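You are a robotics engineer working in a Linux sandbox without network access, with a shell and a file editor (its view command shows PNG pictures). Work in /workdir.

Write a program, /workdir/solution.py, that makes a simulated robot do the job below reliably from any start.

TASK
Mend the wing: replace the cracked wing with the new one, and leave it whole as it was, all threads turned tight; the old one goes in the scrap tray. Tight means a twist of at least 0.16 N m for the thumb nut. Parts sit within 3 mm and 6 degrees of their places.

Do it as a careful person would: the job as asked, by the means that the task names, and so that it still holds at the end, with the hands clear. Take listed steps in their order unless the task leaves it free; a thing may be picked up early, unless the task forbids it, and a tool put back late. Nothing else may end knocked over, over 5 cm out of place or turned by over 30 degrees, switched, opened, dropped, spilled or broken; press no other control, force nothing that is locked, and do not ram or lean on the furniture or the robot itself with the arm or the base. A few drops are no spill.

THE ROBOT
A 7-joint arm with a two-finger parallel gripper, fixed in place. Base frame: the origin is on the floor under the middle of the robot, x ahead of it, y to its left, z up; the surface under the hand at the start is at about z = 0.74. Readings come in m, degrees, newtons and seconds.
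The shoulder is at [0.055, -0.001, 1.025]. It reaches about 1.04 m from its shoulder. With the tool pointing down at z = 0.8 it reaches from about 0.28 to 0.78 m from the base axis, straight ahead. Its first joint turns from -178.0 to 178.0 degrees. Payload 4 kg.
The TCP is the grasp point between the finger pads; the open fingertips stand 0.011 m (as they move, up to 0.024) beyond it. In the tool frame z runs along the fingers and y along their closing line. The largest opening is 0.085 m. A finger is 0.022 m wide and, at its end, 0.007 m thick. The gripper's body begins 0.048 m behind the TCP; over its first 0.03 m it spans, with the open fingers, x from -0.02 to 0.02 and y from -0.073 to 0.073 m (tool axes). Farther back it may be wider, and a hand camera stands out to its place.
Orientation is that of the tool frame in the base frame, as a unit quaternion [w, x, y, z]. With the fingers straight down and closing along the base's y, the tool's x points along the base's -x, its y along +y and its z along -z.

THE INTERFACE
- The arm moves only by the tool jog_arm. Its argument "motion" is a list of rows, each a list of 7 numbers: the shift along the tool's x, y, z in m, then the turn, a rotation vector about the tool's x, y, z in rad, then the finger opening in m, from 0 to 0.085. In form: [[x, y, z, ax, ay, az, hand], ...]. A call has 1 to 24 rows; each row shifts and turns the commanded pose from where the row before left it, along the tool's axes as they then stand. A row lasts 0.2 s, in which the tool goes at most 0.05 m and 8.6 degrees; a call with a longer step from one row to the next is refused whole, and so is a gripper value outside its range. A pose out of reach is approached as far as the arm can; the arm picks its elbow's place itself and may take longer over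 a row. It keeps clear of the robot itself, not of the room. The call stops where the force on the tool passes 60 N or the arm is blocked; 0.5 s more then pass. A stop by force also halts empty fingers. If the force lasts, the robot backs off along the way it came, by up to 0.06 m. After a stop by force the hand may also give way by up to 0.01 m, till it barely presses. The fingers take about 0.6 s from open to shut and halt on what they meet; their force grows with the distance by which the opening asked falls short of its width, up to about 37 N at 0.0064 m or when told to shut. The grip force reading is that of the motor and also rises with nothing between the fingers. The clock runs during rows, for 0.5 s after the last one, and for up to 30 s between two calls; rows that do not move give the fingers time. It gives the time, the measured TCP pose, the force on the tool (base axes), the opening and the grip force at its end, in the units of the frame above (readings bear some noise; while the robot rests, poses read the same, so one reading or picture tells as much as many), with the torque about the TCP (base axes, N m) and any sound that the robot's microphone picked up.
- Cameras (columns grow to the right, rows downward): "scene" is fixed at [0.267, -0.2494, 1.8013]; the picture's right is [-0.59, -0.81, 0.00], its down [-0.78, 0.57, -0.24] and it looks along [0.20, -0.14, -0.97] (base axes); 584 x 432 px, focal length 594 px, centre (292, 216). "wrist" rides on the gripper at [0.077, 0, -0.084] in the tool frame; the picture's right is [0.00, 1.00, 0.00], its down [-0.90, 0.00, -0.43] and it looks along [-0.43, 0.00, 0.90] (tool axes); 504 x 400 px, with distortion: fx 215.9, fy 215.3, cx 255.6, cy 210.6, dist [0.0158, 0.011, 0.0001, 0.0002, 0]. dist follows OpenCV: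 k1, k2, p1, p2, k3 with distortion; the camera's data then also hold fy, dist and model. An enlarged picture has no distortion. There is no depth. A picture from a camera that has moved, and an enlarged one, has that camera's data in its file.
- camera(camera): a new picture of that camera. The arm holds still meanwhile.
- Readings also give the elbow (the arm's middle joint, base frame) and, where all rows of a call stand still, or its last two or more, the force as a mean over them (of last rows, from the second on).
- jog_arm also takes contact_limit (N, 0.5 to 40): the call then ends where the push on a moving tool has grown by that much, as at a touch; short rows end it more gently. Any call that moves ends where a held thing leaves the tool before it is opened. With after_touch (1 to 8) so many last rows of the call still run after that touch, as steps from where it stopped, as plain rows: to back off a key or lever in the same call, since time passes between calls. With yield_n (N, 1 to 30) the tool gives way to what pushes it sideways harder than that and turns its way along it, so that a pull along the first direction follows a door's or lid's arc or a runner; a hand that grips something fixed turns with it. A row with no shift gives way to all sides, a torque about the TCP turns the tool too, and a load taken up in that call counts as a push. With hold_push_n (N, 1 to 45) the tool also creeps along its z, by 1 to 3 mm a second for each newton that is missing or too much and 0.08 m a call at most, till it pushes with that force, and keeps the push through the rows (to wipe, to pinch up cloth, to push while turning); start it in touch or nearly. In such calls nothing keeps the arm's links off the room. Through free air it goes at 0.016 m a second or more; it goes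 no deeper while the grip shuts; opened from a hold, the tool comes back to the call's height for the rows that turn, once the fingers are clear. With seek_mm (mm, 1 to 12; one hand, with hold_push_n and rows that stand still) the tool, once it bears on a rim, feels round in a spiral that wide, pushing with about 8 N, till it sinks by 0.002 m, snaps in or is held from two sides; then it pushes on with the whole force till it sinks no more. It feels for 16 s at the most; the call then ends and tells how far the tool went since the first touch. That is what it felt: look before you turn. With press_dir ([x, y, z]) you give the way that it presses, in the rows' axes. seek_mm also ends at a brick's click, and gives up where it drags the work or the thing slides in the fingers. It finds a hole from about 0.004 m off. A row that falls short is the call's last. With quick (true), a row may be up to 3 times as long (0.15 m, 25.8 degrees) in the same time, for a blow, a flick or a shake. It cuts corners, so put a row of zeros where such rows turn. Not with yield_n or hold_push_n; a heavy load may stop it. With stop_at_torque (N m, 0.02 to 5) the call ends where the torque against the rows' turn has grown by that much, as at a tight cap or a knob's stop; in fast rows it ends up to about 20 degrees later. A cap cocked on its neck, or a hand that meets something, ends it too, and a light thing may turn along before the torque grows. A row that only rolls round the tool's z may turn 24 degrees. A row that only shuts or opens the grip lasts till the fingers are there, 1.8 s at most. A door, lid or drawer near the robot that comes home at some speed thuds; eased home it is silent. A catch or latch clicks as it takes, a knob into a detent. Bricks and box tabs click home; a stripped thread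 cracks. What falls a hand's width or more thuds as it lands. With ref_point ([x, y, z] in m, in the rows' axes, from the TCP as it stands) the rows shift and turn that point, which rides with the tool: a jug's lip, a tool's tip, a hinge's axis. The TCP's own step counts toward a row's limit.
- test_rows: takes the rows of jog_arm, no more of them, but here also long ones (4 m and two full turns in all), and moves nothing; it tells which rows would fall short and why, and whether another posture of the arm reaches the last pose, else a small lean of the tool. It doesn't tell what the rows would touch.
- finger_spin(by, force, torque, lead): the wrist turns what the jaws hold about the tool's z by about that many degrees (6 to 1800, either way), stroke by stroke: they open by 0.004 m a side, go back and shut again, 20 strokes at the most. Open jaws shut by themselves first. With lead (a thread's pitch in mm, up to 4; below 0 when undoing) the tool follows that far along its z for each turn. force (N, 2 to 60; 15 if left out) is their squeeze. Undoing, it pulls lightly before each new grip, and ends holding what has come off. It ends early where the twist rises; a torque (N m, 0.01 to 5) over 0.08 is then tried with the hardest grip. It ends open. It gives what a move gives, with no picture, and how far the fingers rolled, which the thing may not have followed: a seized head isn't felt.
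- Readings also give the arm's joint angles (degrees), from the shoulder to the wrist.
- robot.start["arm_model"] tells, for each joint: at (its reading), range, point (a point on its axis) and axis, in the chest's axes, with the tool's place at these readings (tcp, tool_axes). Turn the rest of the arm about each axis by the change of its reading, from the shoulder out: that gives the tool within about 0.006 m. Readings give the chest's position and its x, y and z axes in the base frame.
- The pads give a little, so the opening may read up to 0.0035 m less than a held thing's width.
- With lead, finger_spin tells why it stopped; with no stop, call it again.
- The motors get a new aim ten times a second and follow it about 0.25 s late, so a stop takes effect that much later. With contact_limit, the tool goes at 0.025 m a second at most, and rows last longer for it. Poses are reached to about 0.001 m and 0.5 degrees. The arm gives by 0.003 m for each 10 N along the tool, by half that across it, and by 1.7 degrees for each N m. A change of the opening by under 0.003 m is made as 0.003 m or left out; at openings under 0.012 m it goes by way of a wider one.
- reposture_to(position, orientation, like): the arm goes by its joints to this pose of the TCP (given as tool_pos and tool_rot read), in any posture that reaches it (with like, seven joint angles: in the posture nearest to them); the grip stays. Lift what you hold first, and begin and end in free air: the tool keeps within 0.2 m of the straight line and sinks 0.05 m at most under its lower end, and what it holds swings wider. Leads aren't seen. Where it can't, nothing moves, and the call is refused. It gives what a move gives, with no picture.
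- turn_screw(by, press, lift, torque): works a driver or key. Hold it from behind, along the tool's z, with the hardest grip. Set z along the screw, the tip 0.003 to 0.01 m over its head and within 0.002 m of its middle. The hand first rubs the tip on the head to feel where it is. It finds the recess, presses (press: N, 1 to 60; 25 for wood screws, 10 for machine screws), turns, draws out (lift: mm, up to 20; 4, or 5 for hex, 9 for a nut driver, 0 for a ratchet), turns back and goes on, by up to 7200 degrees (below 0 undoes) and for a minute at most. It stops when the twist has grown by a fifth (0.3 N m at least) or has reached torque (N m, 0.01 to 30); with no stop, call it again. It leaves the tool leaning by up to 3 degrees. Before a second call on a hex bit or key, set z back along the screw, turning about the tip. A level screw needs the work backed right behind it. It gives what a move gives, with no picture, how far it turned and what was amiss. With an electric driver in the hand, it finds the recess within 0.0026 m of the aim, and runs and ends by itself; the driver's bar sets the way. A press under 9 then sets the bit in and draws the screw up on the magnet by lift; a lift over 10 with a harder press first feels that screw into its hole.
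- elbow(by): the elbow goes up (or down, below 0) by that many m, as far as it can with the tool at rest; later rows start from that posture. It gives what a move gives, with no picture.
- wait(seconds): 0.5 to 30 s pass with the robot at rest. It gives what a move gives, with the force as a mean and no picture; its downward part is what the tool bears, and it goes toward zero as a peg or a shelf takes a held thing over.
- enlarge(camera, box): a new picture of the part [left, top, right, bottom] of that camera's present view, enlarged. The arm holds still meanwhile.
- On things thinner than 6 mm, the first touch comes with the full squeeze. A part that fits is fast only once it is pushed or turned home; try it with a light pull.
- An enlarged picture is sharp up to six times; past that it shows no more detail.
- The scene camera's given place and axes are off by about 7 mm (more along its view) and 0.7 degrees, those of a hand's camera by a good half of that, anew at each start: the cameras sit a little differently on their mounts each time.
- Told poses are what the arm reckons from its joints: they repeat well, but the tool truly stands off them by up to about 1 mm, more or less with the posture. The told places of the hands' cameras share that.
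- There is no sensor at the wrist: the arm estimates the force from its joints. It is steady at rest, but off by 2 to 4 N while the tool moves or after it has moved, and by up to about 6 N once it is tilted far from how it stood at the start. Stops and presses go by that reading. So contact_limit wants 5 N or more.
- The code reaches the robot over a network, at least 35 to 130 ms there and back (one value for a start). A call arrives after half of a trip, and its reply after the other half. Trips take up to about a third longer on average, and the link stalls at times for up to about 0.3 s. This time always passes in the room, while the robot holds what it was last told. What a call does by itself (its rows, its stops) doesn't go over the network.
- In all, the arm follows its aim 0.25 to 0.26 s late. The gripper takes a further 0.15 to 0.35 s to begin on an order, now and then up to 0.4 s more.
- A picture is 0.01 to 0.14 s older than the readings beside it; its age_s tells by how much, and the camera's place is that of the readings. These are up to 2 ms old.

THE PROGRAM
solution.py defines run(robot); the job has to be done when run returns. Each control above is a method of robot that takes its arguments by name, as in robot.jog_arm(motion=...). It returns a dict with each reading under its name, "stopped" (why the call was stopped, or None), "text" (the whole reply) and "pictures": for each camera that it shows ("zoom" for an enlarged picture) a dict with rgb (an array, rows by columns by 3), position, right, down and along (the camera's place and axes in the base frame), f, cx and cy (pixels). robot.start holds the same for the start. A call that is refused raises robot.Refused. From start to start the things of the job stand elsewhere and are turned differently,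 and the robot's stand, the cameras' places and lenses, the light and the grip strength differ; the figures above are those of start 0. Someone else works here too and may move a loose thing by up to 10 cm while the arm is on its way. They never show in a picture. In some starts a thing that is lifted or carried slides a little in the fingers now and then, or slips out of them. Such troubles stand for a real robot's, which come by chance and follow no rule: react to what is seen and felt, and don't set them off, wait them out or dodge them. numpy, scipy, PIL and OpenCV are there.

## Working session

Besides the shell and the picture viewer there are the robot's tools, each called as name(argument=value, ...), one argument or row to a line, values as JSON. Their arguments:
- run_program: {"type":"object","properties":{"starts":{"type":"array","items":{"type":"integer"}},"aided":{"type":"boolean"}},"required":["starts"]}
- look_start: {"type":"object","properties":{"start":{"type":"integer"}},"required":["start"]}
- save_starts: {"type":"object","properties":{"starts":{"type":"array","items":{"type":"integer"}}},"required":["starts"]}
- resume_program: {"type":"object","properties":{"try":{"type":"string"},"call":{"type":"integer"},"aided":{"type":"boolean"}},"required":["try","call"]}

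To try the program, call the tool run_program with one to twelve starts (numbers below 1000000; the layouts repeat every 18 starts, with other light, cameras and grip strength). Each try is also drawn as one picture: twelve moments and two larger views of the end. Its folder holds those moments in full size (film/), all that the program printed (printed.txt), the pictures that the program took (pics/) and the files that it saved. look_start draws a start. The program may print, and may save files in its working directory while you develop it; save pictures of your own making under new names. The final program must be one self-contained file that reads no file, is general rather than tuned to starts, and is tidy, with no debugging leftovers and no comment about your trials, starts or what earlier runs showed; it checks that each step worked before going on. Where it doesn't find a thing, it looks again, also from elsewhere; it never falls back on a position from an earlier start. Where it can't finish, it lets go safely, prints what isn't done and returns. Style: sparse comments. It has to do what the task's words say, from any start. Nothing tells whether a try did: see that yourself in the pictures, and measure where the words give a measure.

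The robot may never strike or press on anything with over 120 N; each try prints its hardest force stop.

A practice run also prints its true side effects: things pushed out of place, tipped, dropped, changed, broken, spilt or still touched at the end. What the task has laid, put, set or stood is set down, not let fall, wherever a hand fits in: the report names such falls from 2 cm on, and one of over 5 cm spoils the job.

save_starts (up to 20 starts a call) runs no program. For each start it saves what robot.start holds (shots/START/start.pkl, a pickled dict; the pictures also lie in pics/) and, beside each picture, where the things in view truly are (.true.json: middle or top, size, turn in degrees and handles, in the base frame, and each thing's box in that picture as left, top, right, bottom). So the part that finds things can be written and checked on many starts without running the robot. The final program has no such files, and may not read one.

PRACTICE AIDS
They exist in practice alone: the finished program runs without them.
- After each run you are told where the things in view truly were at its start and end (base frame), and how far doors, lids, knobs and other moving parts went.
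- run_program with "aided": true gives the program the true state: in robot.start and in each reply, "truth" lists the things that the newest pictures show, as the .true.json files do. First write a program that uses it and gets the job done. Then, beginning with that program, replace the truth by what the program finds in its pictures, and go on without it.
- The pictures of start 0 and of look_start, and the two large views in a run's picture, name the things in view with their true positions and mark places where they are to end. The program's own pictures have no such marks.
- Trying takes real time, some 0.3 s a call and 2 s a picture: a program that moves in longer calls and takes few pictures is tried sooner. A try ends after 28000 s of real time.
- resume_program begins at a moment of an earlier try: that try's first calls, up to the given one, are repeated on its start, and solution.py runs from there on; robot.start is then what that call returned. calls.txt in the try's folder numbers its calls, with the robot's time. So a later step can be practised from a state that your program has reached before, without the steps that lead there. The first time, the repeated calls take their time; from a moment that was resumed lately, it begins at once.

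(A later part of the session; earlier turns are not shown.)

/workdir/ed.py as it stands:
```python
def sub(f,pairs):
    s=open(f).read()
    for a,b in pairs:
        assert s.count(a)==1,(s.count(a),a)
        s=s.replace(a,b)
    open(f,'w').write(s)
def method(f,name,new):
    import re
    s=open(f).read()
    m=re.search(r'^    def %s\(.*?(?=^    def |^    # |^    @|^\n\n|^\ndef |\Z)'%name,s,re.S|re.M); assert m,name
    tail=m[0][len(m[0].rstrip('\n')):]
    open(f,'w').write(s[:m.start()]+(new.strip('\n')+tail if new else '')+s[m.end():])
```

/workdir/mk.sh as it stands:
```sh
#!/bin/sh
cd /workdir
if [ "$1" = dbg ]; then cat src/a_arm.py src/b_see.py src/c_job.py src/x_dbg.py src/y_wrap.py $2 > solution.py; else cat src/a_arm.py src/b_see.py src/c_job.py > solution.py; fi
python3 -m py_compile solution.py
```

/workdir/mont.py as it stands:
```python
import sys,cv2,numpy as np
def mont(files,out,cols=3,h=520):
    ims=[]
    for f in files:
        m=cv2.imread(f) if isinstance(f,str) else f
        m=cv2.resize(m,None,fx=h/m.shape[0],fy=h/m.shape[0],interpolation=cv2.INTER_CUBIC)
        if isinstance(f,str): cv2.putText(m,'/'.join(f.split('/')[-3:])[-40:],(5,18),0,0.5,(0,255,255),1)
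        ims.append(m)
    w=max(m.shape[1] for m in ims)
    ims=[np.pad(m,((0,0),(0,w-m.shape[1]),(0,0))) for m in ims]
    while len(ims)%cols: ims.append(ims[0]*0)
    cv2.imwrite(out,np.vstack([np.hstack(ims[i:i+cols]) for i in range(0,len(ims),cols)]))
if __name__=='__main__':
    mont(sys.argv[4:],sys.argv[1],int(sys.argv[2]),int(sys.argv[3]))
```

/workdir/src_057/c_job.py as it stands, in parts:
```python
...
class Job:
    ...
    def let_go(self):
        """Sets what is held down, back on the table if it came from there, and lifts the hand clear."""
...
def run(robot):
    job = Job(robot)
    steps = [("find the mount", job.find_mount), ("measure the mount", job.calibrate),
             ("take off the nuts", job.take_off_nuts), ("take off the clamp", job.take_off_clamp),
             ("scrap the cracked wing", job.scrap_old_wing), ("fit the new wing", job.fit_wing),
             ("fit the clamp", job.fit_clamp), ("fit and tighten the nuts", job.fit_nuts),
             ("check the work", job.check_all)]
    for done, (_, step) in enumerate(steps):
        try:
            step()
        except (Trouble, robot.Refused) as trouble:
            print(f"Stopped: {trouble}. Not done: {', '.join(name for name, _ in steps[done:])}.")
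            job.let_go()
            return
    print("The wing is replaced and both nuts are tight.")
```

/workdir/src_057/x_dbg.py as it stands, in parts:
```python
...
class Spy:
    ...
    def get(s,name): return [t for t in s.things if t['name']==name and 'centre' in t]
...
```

```bash
cd /workdir && cat > e1.py <<'E'
from ed import *
sub('src/c_job.py',[("        except (Trouble, robot.Refused) as trouble:","        except Exception as trouble:"),
("            job.let_go()\n            return\n","            with contextlib.suppress(Trouble, robot.Refused):\n                job.let_go()\n            return\n")])
E
python3 e1.py; ./mk.sh; python3 names.py; tail -22 solution.py; awk 'length>125' solution.py | wc -l; cp solution.py good_060.py; rm -rf src_060; cp -r src src_060
```

```text
            self.release()
        elif arm.hand < arm.width:
            arm.fingers(min(WIDE, max(0.016, arm.width + 0.008)))
        arm.move(at_height(arm.p, max(arm.p[2], self.table + TRAVEL)), step=0.015)


def run(robot):
    job = Job(robot)
    steps = [("find the mount", job.find_mount), ("measure the mount", job.calibrate),
             ("take off the nuts", job.take_off_nuts), ("take off the clamp", job.take_off_clamp),
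             ("scrap the cracked wing", job.scrap_old_wing), ("fit the new wing", job.fit_wing),
             ("fit the clamp", job.fit_clamp), ("fit and tighten the nuts", job.fit_nuts),
             ("check the work", job.check_all)]
    for done, (_, step) in enumerate(steps):
        try:
            step()
        except Exception as trouble:
            print(f"Stopped: {trouble}. Not done: {', '.join(name for name, _ in steps[done:])}.")
            with contextlib.suppress(Trouble, robot.Refused):
                job.let_go()
            return
    print("The wing is replaced and both nuts are tight.")
2
```

run_program(
  starts=[136,137,138,139,140,141,142,143,144,145,146,147],
)

```text
start 136: the program ran to its end; ended at 1084 s after 556 calls; force stops 0; side effects: none; picture: runs/060_start136/film.png
truly, at the start (base frame, m): new wing middle [0.67, -0.184, 0.759], turned 65.0 degrees; wing clamp middle [0.513, -0.371, 0.82], turned -135.0 degrees; thumb nut middle [0.535, -0.349, 0.823], turned -135.0 degrees; thumb nut middle [0.49, -0.394, 0.823], turned -135.0 degrees; cracked wing middle [0.513, -0.372, 0.829], turned -135.0 degrees; scrap top [0.301, -0.584, 0.744], turned -122.0 degrees
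truly, at the end (base frame, m): new wing middle [0.513, -0.373, 0.829], turned -135.0 degrees; wing clamp middle [0.513, -0.371, 0.82], turned -135.0 degrees; thumb nut middle [0.535, -0.349, 0.823], turned -149.0 degrees; thumb nut middle [0.49, -0.394, 0.823], turned 27.0 degrees; cracked wing middle [0.3, -0.583, 0.763], turned -123.0 degrees; scrap top [0.301, -0.584, 0.744], turned -122.0 degrees
The first nut bears 0.26 N m.
The second nut bears 0.29 N m.
The wing is replaced and both nuts are tight.

start 137: the program ran to its end; ended at 1206 s after 615 calls; force stops 0; side effects: none; picture: runs/060_start137/film.png
truly, at the start (base frame, m): new wing middle [0.47, 0.357, 0.759], turned -42.0 degrees; wing clamp middle [0.675, 0.15, 0.82], turned -90.0 degrees; thumb nut middle [0.675, 0.182, 0.823], turned -90.0 degrees; thumb nut middle [0.675, 0.118, 0.823], turned -90.0 degrees; cracked wing middle [0.676, 0.15, 0.829], turned -90.0 degrees; scrap top [0.647, -0.125, 0.744], turned -103.0 degrees
truly, at the end (base frame, m): new wing middle [0.676, 0.151, 0.829], turned -90.0 degrees; wing clamp middle [0.676, 0.151, 0.82], turned -90.0 degrees; thumb nut middle [0.675, 0.182, 0.823], turned -118.0 degrees; thumb nut middle [0.675, 0.118, 0.823], turned 125.0 degrees; cracked wing middle [0.649, -0.126, 0.763], turned -103.0 degrees; scrap top [0.647, -0.125, 0.744], turned -103.0 degrees
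Trying again: the second nut slipped out of the fingers.
The first nut bears 0.29 N m.
The second nut bears 0.27 N m.
The wing is replaced and both nuts are tight.

start 138: the program ran to its end; ended at 1131 s after 590 calls; force stops 0; side effects: none; picture: runs/060_start138/film.png
truly, at the start (base frame, m): new wing middle [0.513, 0.423, 0.759], turned 171.0 degrees; wing clamp middle [0.575, 0.2, 0.82], turned -90.0 degrees; thumb nut middle [0.575, 0.232, 0.823], turned -90.0 degrees; thumb nut middle [0.575, 0.168, 0.823], turned -90.0 degrees; cracked wing middle [0.576, 0.2, 0.829], turned -90.0 degrees; scrap top [0.53, -0.061, 0.744], turned -109.0 degrees
truly, at the end (base frame, m): new wing middle [0.576, 0.2, 0.829], turned -90.0 degrees; wing clamp middle [0.575, 0.2, 0.82], turned -90.0 degrees; thumb nut middle [0.575, 0.232, 0.823], turned -151.0 degrees; thumb nut middle [0.575, 0.168, 0.823], turned -162.0 degrees; cracked wing middle [0.531, -0.063, 0.763], turned -109.0 degrees; scrap top [0.53, -0.061, 0.744], turned -109.0 degrees
Trying again: the clamp is not where it was.
The first nut bears 0.45 N m.
The second nut bears 0.35 N m.
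The wing is replaced and both nuts are tight.

start 139: the program ran to its end; ended at 1150 s after 594 calls; force stops 0; side effects: none; picture: runs/060_start139/film.png
truly, at the start (base frame, m): new wing middle [0.481, -0.219, 0.759], turned -78.0 degrees; wing clamp middle [0.513, -0.513, 0.82], turned -135.0 degrees; thumb nut middle [0.535, -0.49, 0.823], turned -135.0 degrees; thumb nut middle [0.49, -0.535, 0.823], turned -135.0 degrees; cracked wing middle [0.513, -0.513, 0.829], turned -135.0 degrees; scrap top [0.22, -0.635, 0.744], turned -124.0 degrees
truly, at the end (base frame, m): new wing middle [0.512, -0.513, 0.829], turned -135.0 degrees; wing clamp middle [0.512, -0.513, 0.82], turned -135.0 degrees; thumb nut middle [0.535, -0.49, 0.823], turned 112.0 degrees; thumb nut middle [0.49, -0.535, 0.823], turned -68.0 degrees; cracked wing middle [0.223, -0.637, 0.763], turned -124.0 degrees; scrap top [0.22, -0.635, 0.744], turned -124.0 degrees
The first nut bears 0.30 N m.
The second nut bears 0.31 N m.
The wing is replaced and both nuts are tight.

start 140: the program ran to its end; ended at 1086 s after 556 calls; force stops 0; side effects: none; picture: runs/060_start140/film.png
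truly, at the start (base frame, m): new wing middle [0.392, 0.292, 0.759], turned -46.0 degrees; wing clamp middle [0.575, 0.1, 0.82], turned -90.0 degrees; thumb nut middle [0.575, 0.132, 0.823], turned -90.0 degrees; thumb nut middle [0.575, 0.068, 0.823], turned -90.0 degrees; cracked wing middle [0.576, 0.1, 0.829], turned -90.0 degrees; scrap top [0.489, -0.185, 0.744], turned -80.0 degrees; scrap tray middle [0.489, -0.185, 0.758], turned -80.0 degrees; polish tub middle [0.59, -0.435, 0.759], turned -86.0 degrees
truly, at the end (base frame, m): new wing middle [0.575, 0.1, 0.829], turned -90.0 degrees; wing clamp middle [0.576, 0.1, 0.82], turned -90.0 degrees; thumb nut middle [0.575, 0.132, 0.823], turned 71.0 degrees; thumb nut middle [0.575, 0.068, 0.823], turned -170.0 degrees; cracked wing middle [0.491, -0.186, 0.763], turned -80.0 degrees; scrap top [0.489, -0.185, 0.744], turned -80.0 degrees
The first nut bears 0.28 N m.
The second nut bears 0.26 N m.
The wing is replaced and both nuts are tight.

start 141: the program ran to its end; ended at 1102 s after 587 calls; force stops 0; side effects: none; picture: runs/060_start141/film.png
truly, at the start (base frame, m): new wing middle [0.63, -0.148, 0.759], turned 171.0 degrees; wing clamp middle [0.477, -0.407, 0.82], turned -135.0 degrees; thumb nut middle [0.5, -0.384, 0.823], turned -135.0 degrees; thumb nut middle [0.455, -0.429, 0.823], turned -135.0 degrees; cracked wing middle [0.478, -0.407, 0.829], turned -135.0 degrees; scrap top [0.248, -0.592, 0.744], turned -153.0 degrees
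truly, at the end (base frame, m): new wing middle [0.478, -0.408, 0.829], turned -135.0 degrees; wing clamp middle [0.478, -0.407, 0.82], turned -135.0 degrees; thumb nut middle [0.5, -0.384, 0.823], turned -28.0 degrees; thumb nut middle [0.455, -0.429, 0.823], turned -156.0 degrees; cracked wing middle [0.249, -0.595, 0.763], turned -153.0 degrees; scrap top [0.248, -0.592, 0.744], turned -153.0 degrees
The first nut bears 0.28 N m.
The second nut bears 0.32 N m.
The wing is replaced and both nuts are tight.

start 142: the program ran to its end; ended at 1206 s after 571 calls; force stops 0; side effects: none; picture: runs/060_start142/film.png
truly, at the start (base frame, m): new wing middle [0.528, -0.168, 0.759], turned 21.0 degrees; wing clamp middle [0.619, -0.407, 0.82], turned -135.0 degrees; thumb nut middle [0.641, -0.384, 0.823], turned -135.0 degrees; thumb nut middle [0.596, -0.429, 0.823], turned -135.0 degrees; cracked wing middle [0.619, -0.407, 0.829], turned -135.0 degrees; scrap top [0.34, -0.533, 0.744], turned -133.0 degrees
truly, at the end (base frame, m): new wing middle [0.619, -0.407, 0.829], turned -135.0 degrees; wing clamp middle [0.62, -0.407, 0.82], turned -135.0 degrees; thumb nut middle [0.641, -0.384, 0.823], turned -123.0 degrees; thumb nut middle [0.596, -0.429, 0.823], turned -68.0 degrees; cracked wing middle [0.341, -0.534, 0.763], turned -133.0 degrees; scrap top [0.34, -0.533, 0.744], turned -133.0 degrees
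Trying again: the clamp was not gripped.
The first nut bears 0.31 N m.
The second nut bears 0.27 N m.
The wing is replaced and both nuts are tight.

start 143: the program ran to its end; ended at 1149 s after 583 calls; force stops 0; side effects: none; picture: runs/060_start143/film.png
truly, at the start (base frame, m): new wing middle [0.26, 0.485, 0.759], turned 34.0 degrees; wing clamp middle [0.548, 0.407, 0.82], turned -45.0 degrees; thumb nut middle [0.525, 0.429, 0.823], turned -45.0 degrees; thumb nut middle [0.571, 0.384, 0.823], turned -45.0 degrees; cracked wing middle [0.549, 0.407, 0.829], turned -45.0 degrees; scrap top [0.653, 0.11, 0.744], turned -19.0 degrees
truly, at the end (base frame, m): new wing middle [0.548, 0.407, 0.829], turned -45.0 degrees; wing clamp middle [0.549, 0.407, 0.82], turned -45.0 degrees; thumb nut middle [0.525, 0.429, 0.823], turned -36.0 degrees; thumb nut middle [0.571, 0.384, 0.823], turned 78.0 degrees; cracked wing middle [0.653, 0.112, 0.763], turned -19.0 degrees; scrap top [0.653, 0.11, 0.744], turned -19.0 degrees
Trying again: the second nut has shifted in the hand.
The first nut bears 0.22 N m.
The second nut bears 0.28 N m.
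The wing is replaced and both nuts are tight.

start 144: the program ran to its end; ended at 1226 s after 663 calls; force stops 0; side effects: none; picture: runs/060_start144/film.png
truly, at the start (base frame, m): new wing middle [0.668, -0.238, 0.759], turned 111.0 degrees; wing clamp middle [0.513, -0.371, 0.82], turned -135.0 degrees; thumb nut middle [0.535, -0.349, 0.823], turned -135.0 degrees; thumb nut middle [0.49, -0.394, 0.823], turned -135.0 degrees; cracked wing middle [0.513, -0.372, 0.829], turned -135.0 degrees; scrap top [0.229, -0.52, 0.744], turned -152.0 degrees; scrap tray middle [0.229, -0.52, 0.758], turned -152.0 degrees
truly, at the end (base frame, m): new wing middle [0.514, -0.372, 0.829], turned -135.0 degrees; wing clamp middle [0.513, -0.371, 0.82], turned -135.0 degrees; thumb nut middle [0.535, -0.349, 0.823], turned 83.0 degrees; thumb nut middle [0.49, -0.394, 0.823], turned -96.0 degrees; cracked wing middle [0.229, -0.522, 0.763], turned -152.0 degrees; scrap top [0.229, -0.52, 0.744], turned -152.0 degrees
Trying again: the new wing is not where it was.
The first nut bears 0.34 N m.
The second nut bears 0.26 N m.
The wing is replaced and both nuts are tight.

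start 145: the program ran to its end; ended at 1084 s after 553 calls; force stops 0; side effects: none; picture: runs/060_start145/film.png
truly, at the start (base frame, m): new wing middle [0.653, 0.319, 0.759], turned 160.0 degrees; wing clamp middle [0.675, 0.05, 0.82], turned -90.0 degrees; thumb nut middle [0.675, 0.082, 0.823], turned -90.0 degrees; thumb nut middle [0.675, 0.018, 0.823], turned -90.0 degrees; cracked wing middle [0.676, 0.05, 0.829], turned -90.0 degrees; scrap top [0.715, -0.188, 0.744], turned -86.0 degrees
truly, at the end (base frame, m): new wing middle [0.676, 0.05, 0.829], turned -90.0 degrees; wing clamp middle [0.675, 0.051, 0.82], turned -89.0 degrees; thumb nut middle [0.675, 0.082, 0.823], turned 70.0 degrees; thumb nut middle [0.675, 0.018, 0.823], turned -84.0 degrees; cracked wing middle [0.715, -0.188, 0.763], turned -87.0 degrees; scrap top [0.715, -0.188, 0.744], turned -86.0 degrees
The first nut bears 0.24 N m.
The second nut bears 0.28 N m.
The wing is replaced and both nuts are tight.

start 146: the program ran to its end; ended at 1601 s after 760 calls; force stops 0; side effects: none; picture: runs/060_start146/film.png
truly, at the start (base frame, m): new wing middle [0.514, -0.134, 0.759], turned 28.0 degrees; wing clamp middle [0.583, -0.371, 0.82], turned -135.0 degrees; thumb nut middle [0.606, -0.349, 0.823], turned -135.0 degrees; thumb nut middle [0.561, -0.394, 0.823], turned -135.0 degrees; cracked wing middle [0.584, -0.372, 0.829], turned -135.0 degrees; scrap top [0.315, -0.497, 0.744], turned -117.0 degrees; scrap tray middle [0.315, -0.497, 0.758], turned -117.0 degrees
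truly, at the end (base frame, m): new wing middle [0.584, -0.373, 0.829], turned -135.0 degrees; wing clamp middle [0.584, -0.371, 0.82], turned 45.0 degrees; thumb nut middle [0.606, -0.349, 0.823], turned 104.0 degrees; thumb nut middle [0.561, -0.394, 0.823], turned 149.0 degrees; cracked wing middle [0.314, -0.501, 0.763], turned -117.0 degrees; scrap top [0.312, -0.499, 0.744], turned -117.0 degrees
Trying again: the second nut slipped out of the fingers.
Trying again: the fingers met something at the second nut.
Trying again: the second nut is not where it was.
Trying again: the second nut slipped out of the fingers.
Trying again: the clamp is not where it was.
Trying again: the clamp was not gripped.
Trying again: the cracked wing was not gripped.
The first nut bears 0.28 N m.
The second nut bears 0.32 N m.
The wing is replaced and both nuts are tight.

start 147: the program ran to its end; ended at 1205 s after 651 calls; force stops 0; side effects: none; picture: runs/060_start147/film.png
truly, at the start (base frame, m): new wing middle [0.512, 0.32, 0.759], turned 116.0 degrees; wing clamp middle [0.575, 0.05, 0.82], turned -90.0 degrees; thumb nut middle [0.575, 0.082, 0.823], turned -90.0 degrees; thumb nut middle [0.575, 0.018, 0.823], turned -90.0 degrees; cracked wing middle [0.576, 0.05, 0.829], turned -90.0 degrees; scrap top [0.436, -0.182, 0.744], turned -109.0 degrees; scrap tray middle [0.436, -0.182, 0.758], turned -109.0 degrees; polish tub middle [0.59, -0.485, 0.759], turned -86.0 degrees
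truly, at the end (base frame, m): new wing middle [0.576, 0.05, 0.829], turned -90.0 degrees; wing clamp middle [0.575, 0.051, 0.82], turned -90.0 degrees; thumb nut middle [0.575, 0.082, 0.823], turned 71.0 degrees; thumb nut middle [0.575, 0.018, 0.823], turned -170.0 degrees; cracked wing middle [0.439, -0.185, 0.763], turned -109.0 degrees; scrap top [0.436, -0.182, 0.744], turned -109.0 degrees; scrap tray middle [0.436, -0.182, 0.758], turned -109.0 degrees
Trying again: the new wing slipped out of the fingers.
The first nut bears 0.30 N m.
The second nut bears 0.24 N m.
The wing is replaced and both nuts are tight.
```

```bash
cd /workdir; cat pp.py cm.py; python3 cm.py 060_start146 | head -c 2500
```

```text
import sys,glob,cv2
from mont import mont
# pp.py cols h RUN n n n
ims=[]
for n in sys.argv[4:]:
    for f in sorted(glob.glob('runs/%s/pics/%s_*.png'%(sys.argv[3],n.zfill(3)))):
        m=cv2.imread(f); cv2.putText(m,f.split('/')[-1][:-4],(3,14),0,0.5,(0,255,255),1); ims.append(m)
mont(ims,'v/a.png',int(sys.argv[1]),int(sys.argv[2]))
import sys,glob
r='runs/'+sys.argv[1]
C=[l.split() for l in open(r+'/calls.txt') if 'camera' in l or 'enlarge' in l]
P=[f.split('/')[-1][:-4] for f in sorted(glob.glob(r+'/pics/*.png'))][2:]
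print(len(C),len(P)); print(' '.join('%s%s=%s'%(c[0],c[3][0],p[:5]) for c,p in zip(C,P)))
161 161
4c=005_w 5e=006_z 7e=009_z 9e=011_z 11e=013_z 13e=016_z 17e=021_z 19e=024_z 21e=026_z 23e=028_z 29e=036_z 41e=053_z 53e=070_z 68e=089_z 82e=107_z 88e=114_z 92e=119_z 97c=124_w 100e=128_z 106c=135_w 116e=146_z 134e=167_z 146e=181_z 160e=197_z 182e=221_z 189e=229_z 193e=233_z 198c=238_w 201e=241_z 212c=253_w 213e=254_z 215e=256_z 217c=259_w 219c=261_w 220e=262_z 222e=264_z 224c=266_w 227c=270_w 229c=272_w 231c=274_w 242c=286_w 243e=287_z 245e=289_z 247c=292_w 250c=295_w 251e=296_z 253e=298_z 255c=300_w 258c=304_w 260c=306_w 262c=308_w 265e=311_z 269c=315_w 270e=316_z 272e=318_z 274c=321_w 276c=323_w 277e=324_z 279e=326_z 281c=328_w 283c=330_w 285c=332_w 287c=335_w 300c=348_w 301e=349_z 303e=351_z 305c=354_w 324c=374_w 325e=375_z 327e=377_z 329c=379_w 332e=382_z 340c=391_w 348c=399_w 351e=402_z 355c=406_w 356e=407_z 358e=409_z 360c=412_w 363e=415_z 370c=422_w 371e=423_z 374e=426_z 376c=429_w 393c=446_w 394e=447_z 396e=449_z 398c=451_w 403e=457_z 411c=465_w 419c=473_w 421c=475_w 422e=476_z 424e=478_z 427e=482_z 435c=490_w 436e=491_z 438e=493_z 440c=495_w 441e=496_z 443e=498_z 446e=501_z 454c=509_w 458e=514_z 463c=519_w 464e=520_z 466e=522_z 468c=524_w 469e=525_z 471e=527_z 473c=529_w 475c=531_w 476e=532_z 478e=534_z 481e=537_z 490e=547_z 492e=549_z 504c=561_w 505e=562_z 507e=564_z 509c=566_w 510e=567_z 512e=569_z 515e=572_z 523e=581_z 525e=583_z 533c=591_w 534e=592_z 536e=594_z 538c=596_w 539e=597_z 541e=599_z 544e=602_z 551e=609_z 553e=611_z 559e=617_z 574e=633_z 588e=647_z 599e=659_z 612e=672_z 646c=707_w 647e=708_z 649e=710_z 652e=713_z 659e=720_z 661e=722_z 664e=725_z 678e=740_z 690e=752_z 701e=764_z 712e=775_z 745c=809_w 746e=810_z 748e=812_z 750c=814_w 751e=815_z 753e=817_z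 755c=819_w 756e=820_z 758e=822_z 760c=824_w
```

View /workdir/runs/060_start146/film.png

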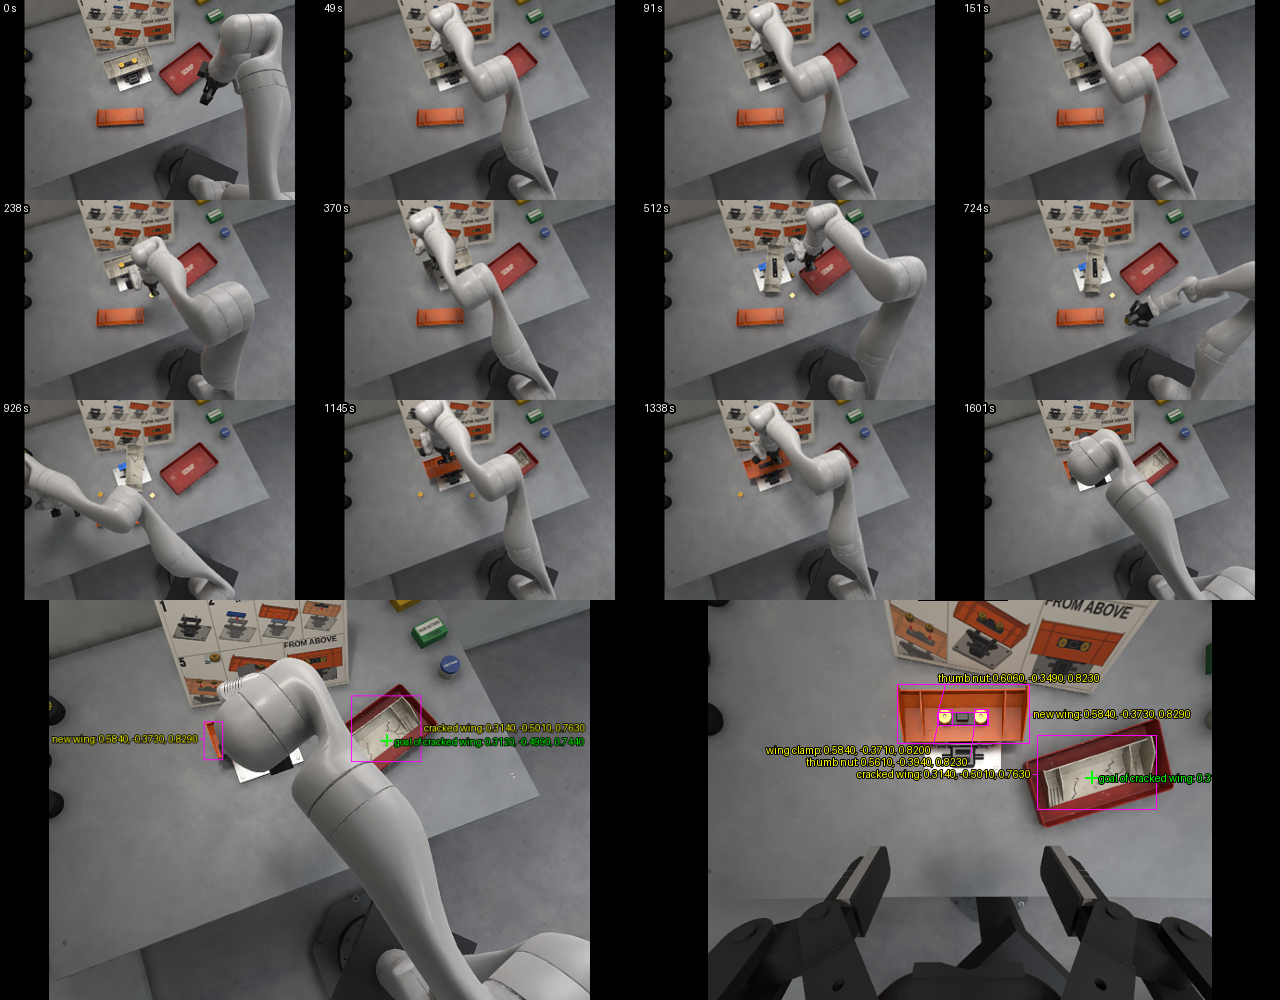

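```bash
cd /workdir && sed -n 190,213p runs/060_start146/calls.txt | tr '\n' ';'; ls runs/060_start146/pics | sed -n 50,70p | tr '\n' ' '; python3 pp.py 3 330 060_start146 229 233 238 241 253 254
```

```text
190 412.3 s jog_arm;191 413.7 s jog_arm;192 414.9 s jog_arm;193 414.9 s enlarge;194 416.0 s jog_arm;195 417.4 s jog_arm;196 418.4 s jog_arm;197 421.4 s jog_arm;198 421.4 s camera;199 425.3 s jog_arm;200 427.2 s jog_arm;201 427.3 s enlarge;202 429.3 s jog_arm;203 430.5 s jog_arm;204 431.6 s jog_arm;205 433.0 s jog_arm;206 435.2 s jog_arm;207 436.4 s jog_arm;208 439.5 s jog_arm;209 440.6 s jog_arm;210 441.4 s jog_arm;211 443.0 s jog_arm;212 443.1 s camera;213 443.2 s enlarge;181_zoom.png 197_zoom.json 197_zoom.png 221_zoom.json 221_zoom.png 229_zoom.json 229_zoom.png 233_zoom.json 233_zoom.png 238_wrist.json 238_wrist.png 241_zoom.json 241_zoom.png 253_wrist.json 253_wrist.png 254_zoom.json 254_zoom.png 256_zoom.json 256_zoom.png 259_wrist.json 259_wrist.png 
```

View /workdir/v/a.png

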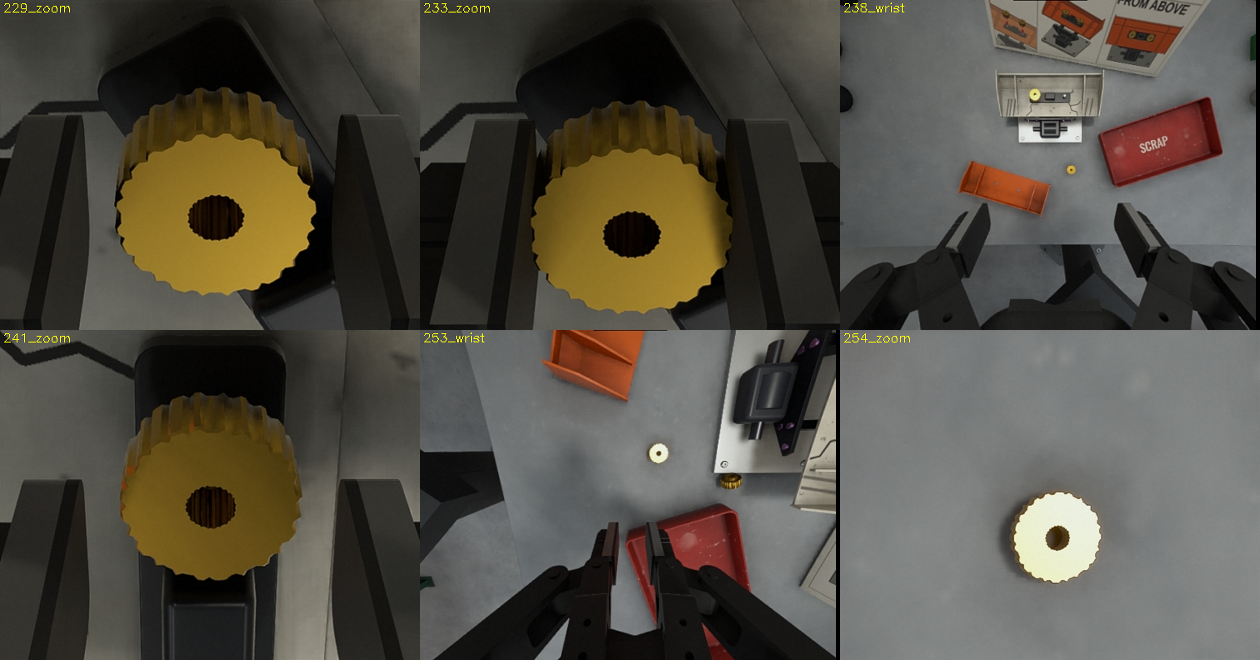

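```bash
cd /workdir && sed -n 229,243p runs/060_start146/calls.txt | tr '\n' ';'; cat > solution.py <<'E'
def run(robot):
    s=robot.start
    print({k:s.get(k) for k in ('clock','tool_pos','tool_rot','width','contact_force','stopped')},[(t['name'],t['centre'],t['yaw'],t['tilt']) for t in s.get('truth',[]) if t['name'] in('thumb nut','cracked wing')])
E
```

```text
229 487.0 s camera;230 488.6 s jog_arm;231 488.7 s camera;232 492.6 s jog_arm;233 494.0 s elbow;234 498.1 s jog_arm;235 500.3 s jog_arm;236 501.6 s jog_arm;237 502.9 s jog_arm;238 504.3 s jog_arm;239 506.3 s jog_arm;240 511.7 s jog_arm;241 512.5 s jog_arm;242 512.6 s camera;243 512.7 s enlarge;
```

resume_program(
  try="060_start146",
  call=236,
  aided=true,
)

```text
start 146: the program ran to its end; ended at 502 s after 0 calls; force stops 0; side effects: wg nut is still touched; picture: runs/061_start146/film.png
truly, at the start (base frame, m): new wing middle [0.514, -0.134, 0.759], turned 28.0 degrees; wing clamp middle [0.583, -0.371, 0.82], turned -135.0 degrees; thumb nut middle [0.606, -0.349, 0.823], turned -135.0 degrees; thumb nut middle [0.561, -0.394, 0.823], turned -135.0 degrees; cracked wing middle [0.584, -0.372, 0.829], turned -135.0 degrees; scrap top [0.315, -0.497, 0.744], turned -117.0 degrees; scrap tray middle [0.315, -0.497, 0.758], turned -117.0 degrees
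truly, at the end (base frame, m): wing riser middle [0.584, -0.371, 0.806], turned -134.0 degrees; new wing middle [0.514, -0.134, 0.759], turned 28.0 degrees; wing clamp middle [0.546, -0.366, 0.815], turned -63.0 degrees; thumb nut middle [0.466, -0.385, 0.753], turned -16.0 degrees; thumb nut middle [0.422, -0.293, 0.747], turned 157.0 degrees; cracked wing middle [0.547, -0.36, 0.822], turned -73.0 degrees; scrap top [0.315, -0.497, 0.744], turned -117.0 degrees; scrap tray middle [0.315, -0.497, 0.758], turned -117.0 degrees; wing leaflet middle [0.668, -0.573, 0.873], turned -145.0 degrees; polish tub middle [0.216, -0.76, 0.759], turned -131.0 degrees
{'clock': 501.6, 'tool_pos': [0.4791, -0.3999, 0.7891], 'tool_rot': [0.001, -0.388, 0.922, 0.002], 'width': 0.0317, 'contact_force': [-0.3, 0.3, 2.3], 'stopped': "stopped in row 4: the force on the tool changed by as much as was asked; the commanded pose now lies on the row's line, as far along as the tool got"} [('thumb nut', [0.466, -0.385, 0.753], -16.0, 106), ('thumb nut', [0.422, -0.293, 0.747], 157.0, 0), ('cracked wing', [0.547, -0.36, 0.822], -73.0, 25)]
```

```bash
cd /workdir && ./mk.sh; ls runs/061*/pics runs/061*/film | tail -20
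```

```text
runs/061_start146/film:
00_0s.png
01_26s.png
02_49s.png
03_78s.png
04_104s.png
05_135s.png
06_170s.png
07_213s.png
08_264s.png
09_330s.png
10_411s.png
11_502s.pngls: cannot access 'runs/061*/pics': No such file or directory
```

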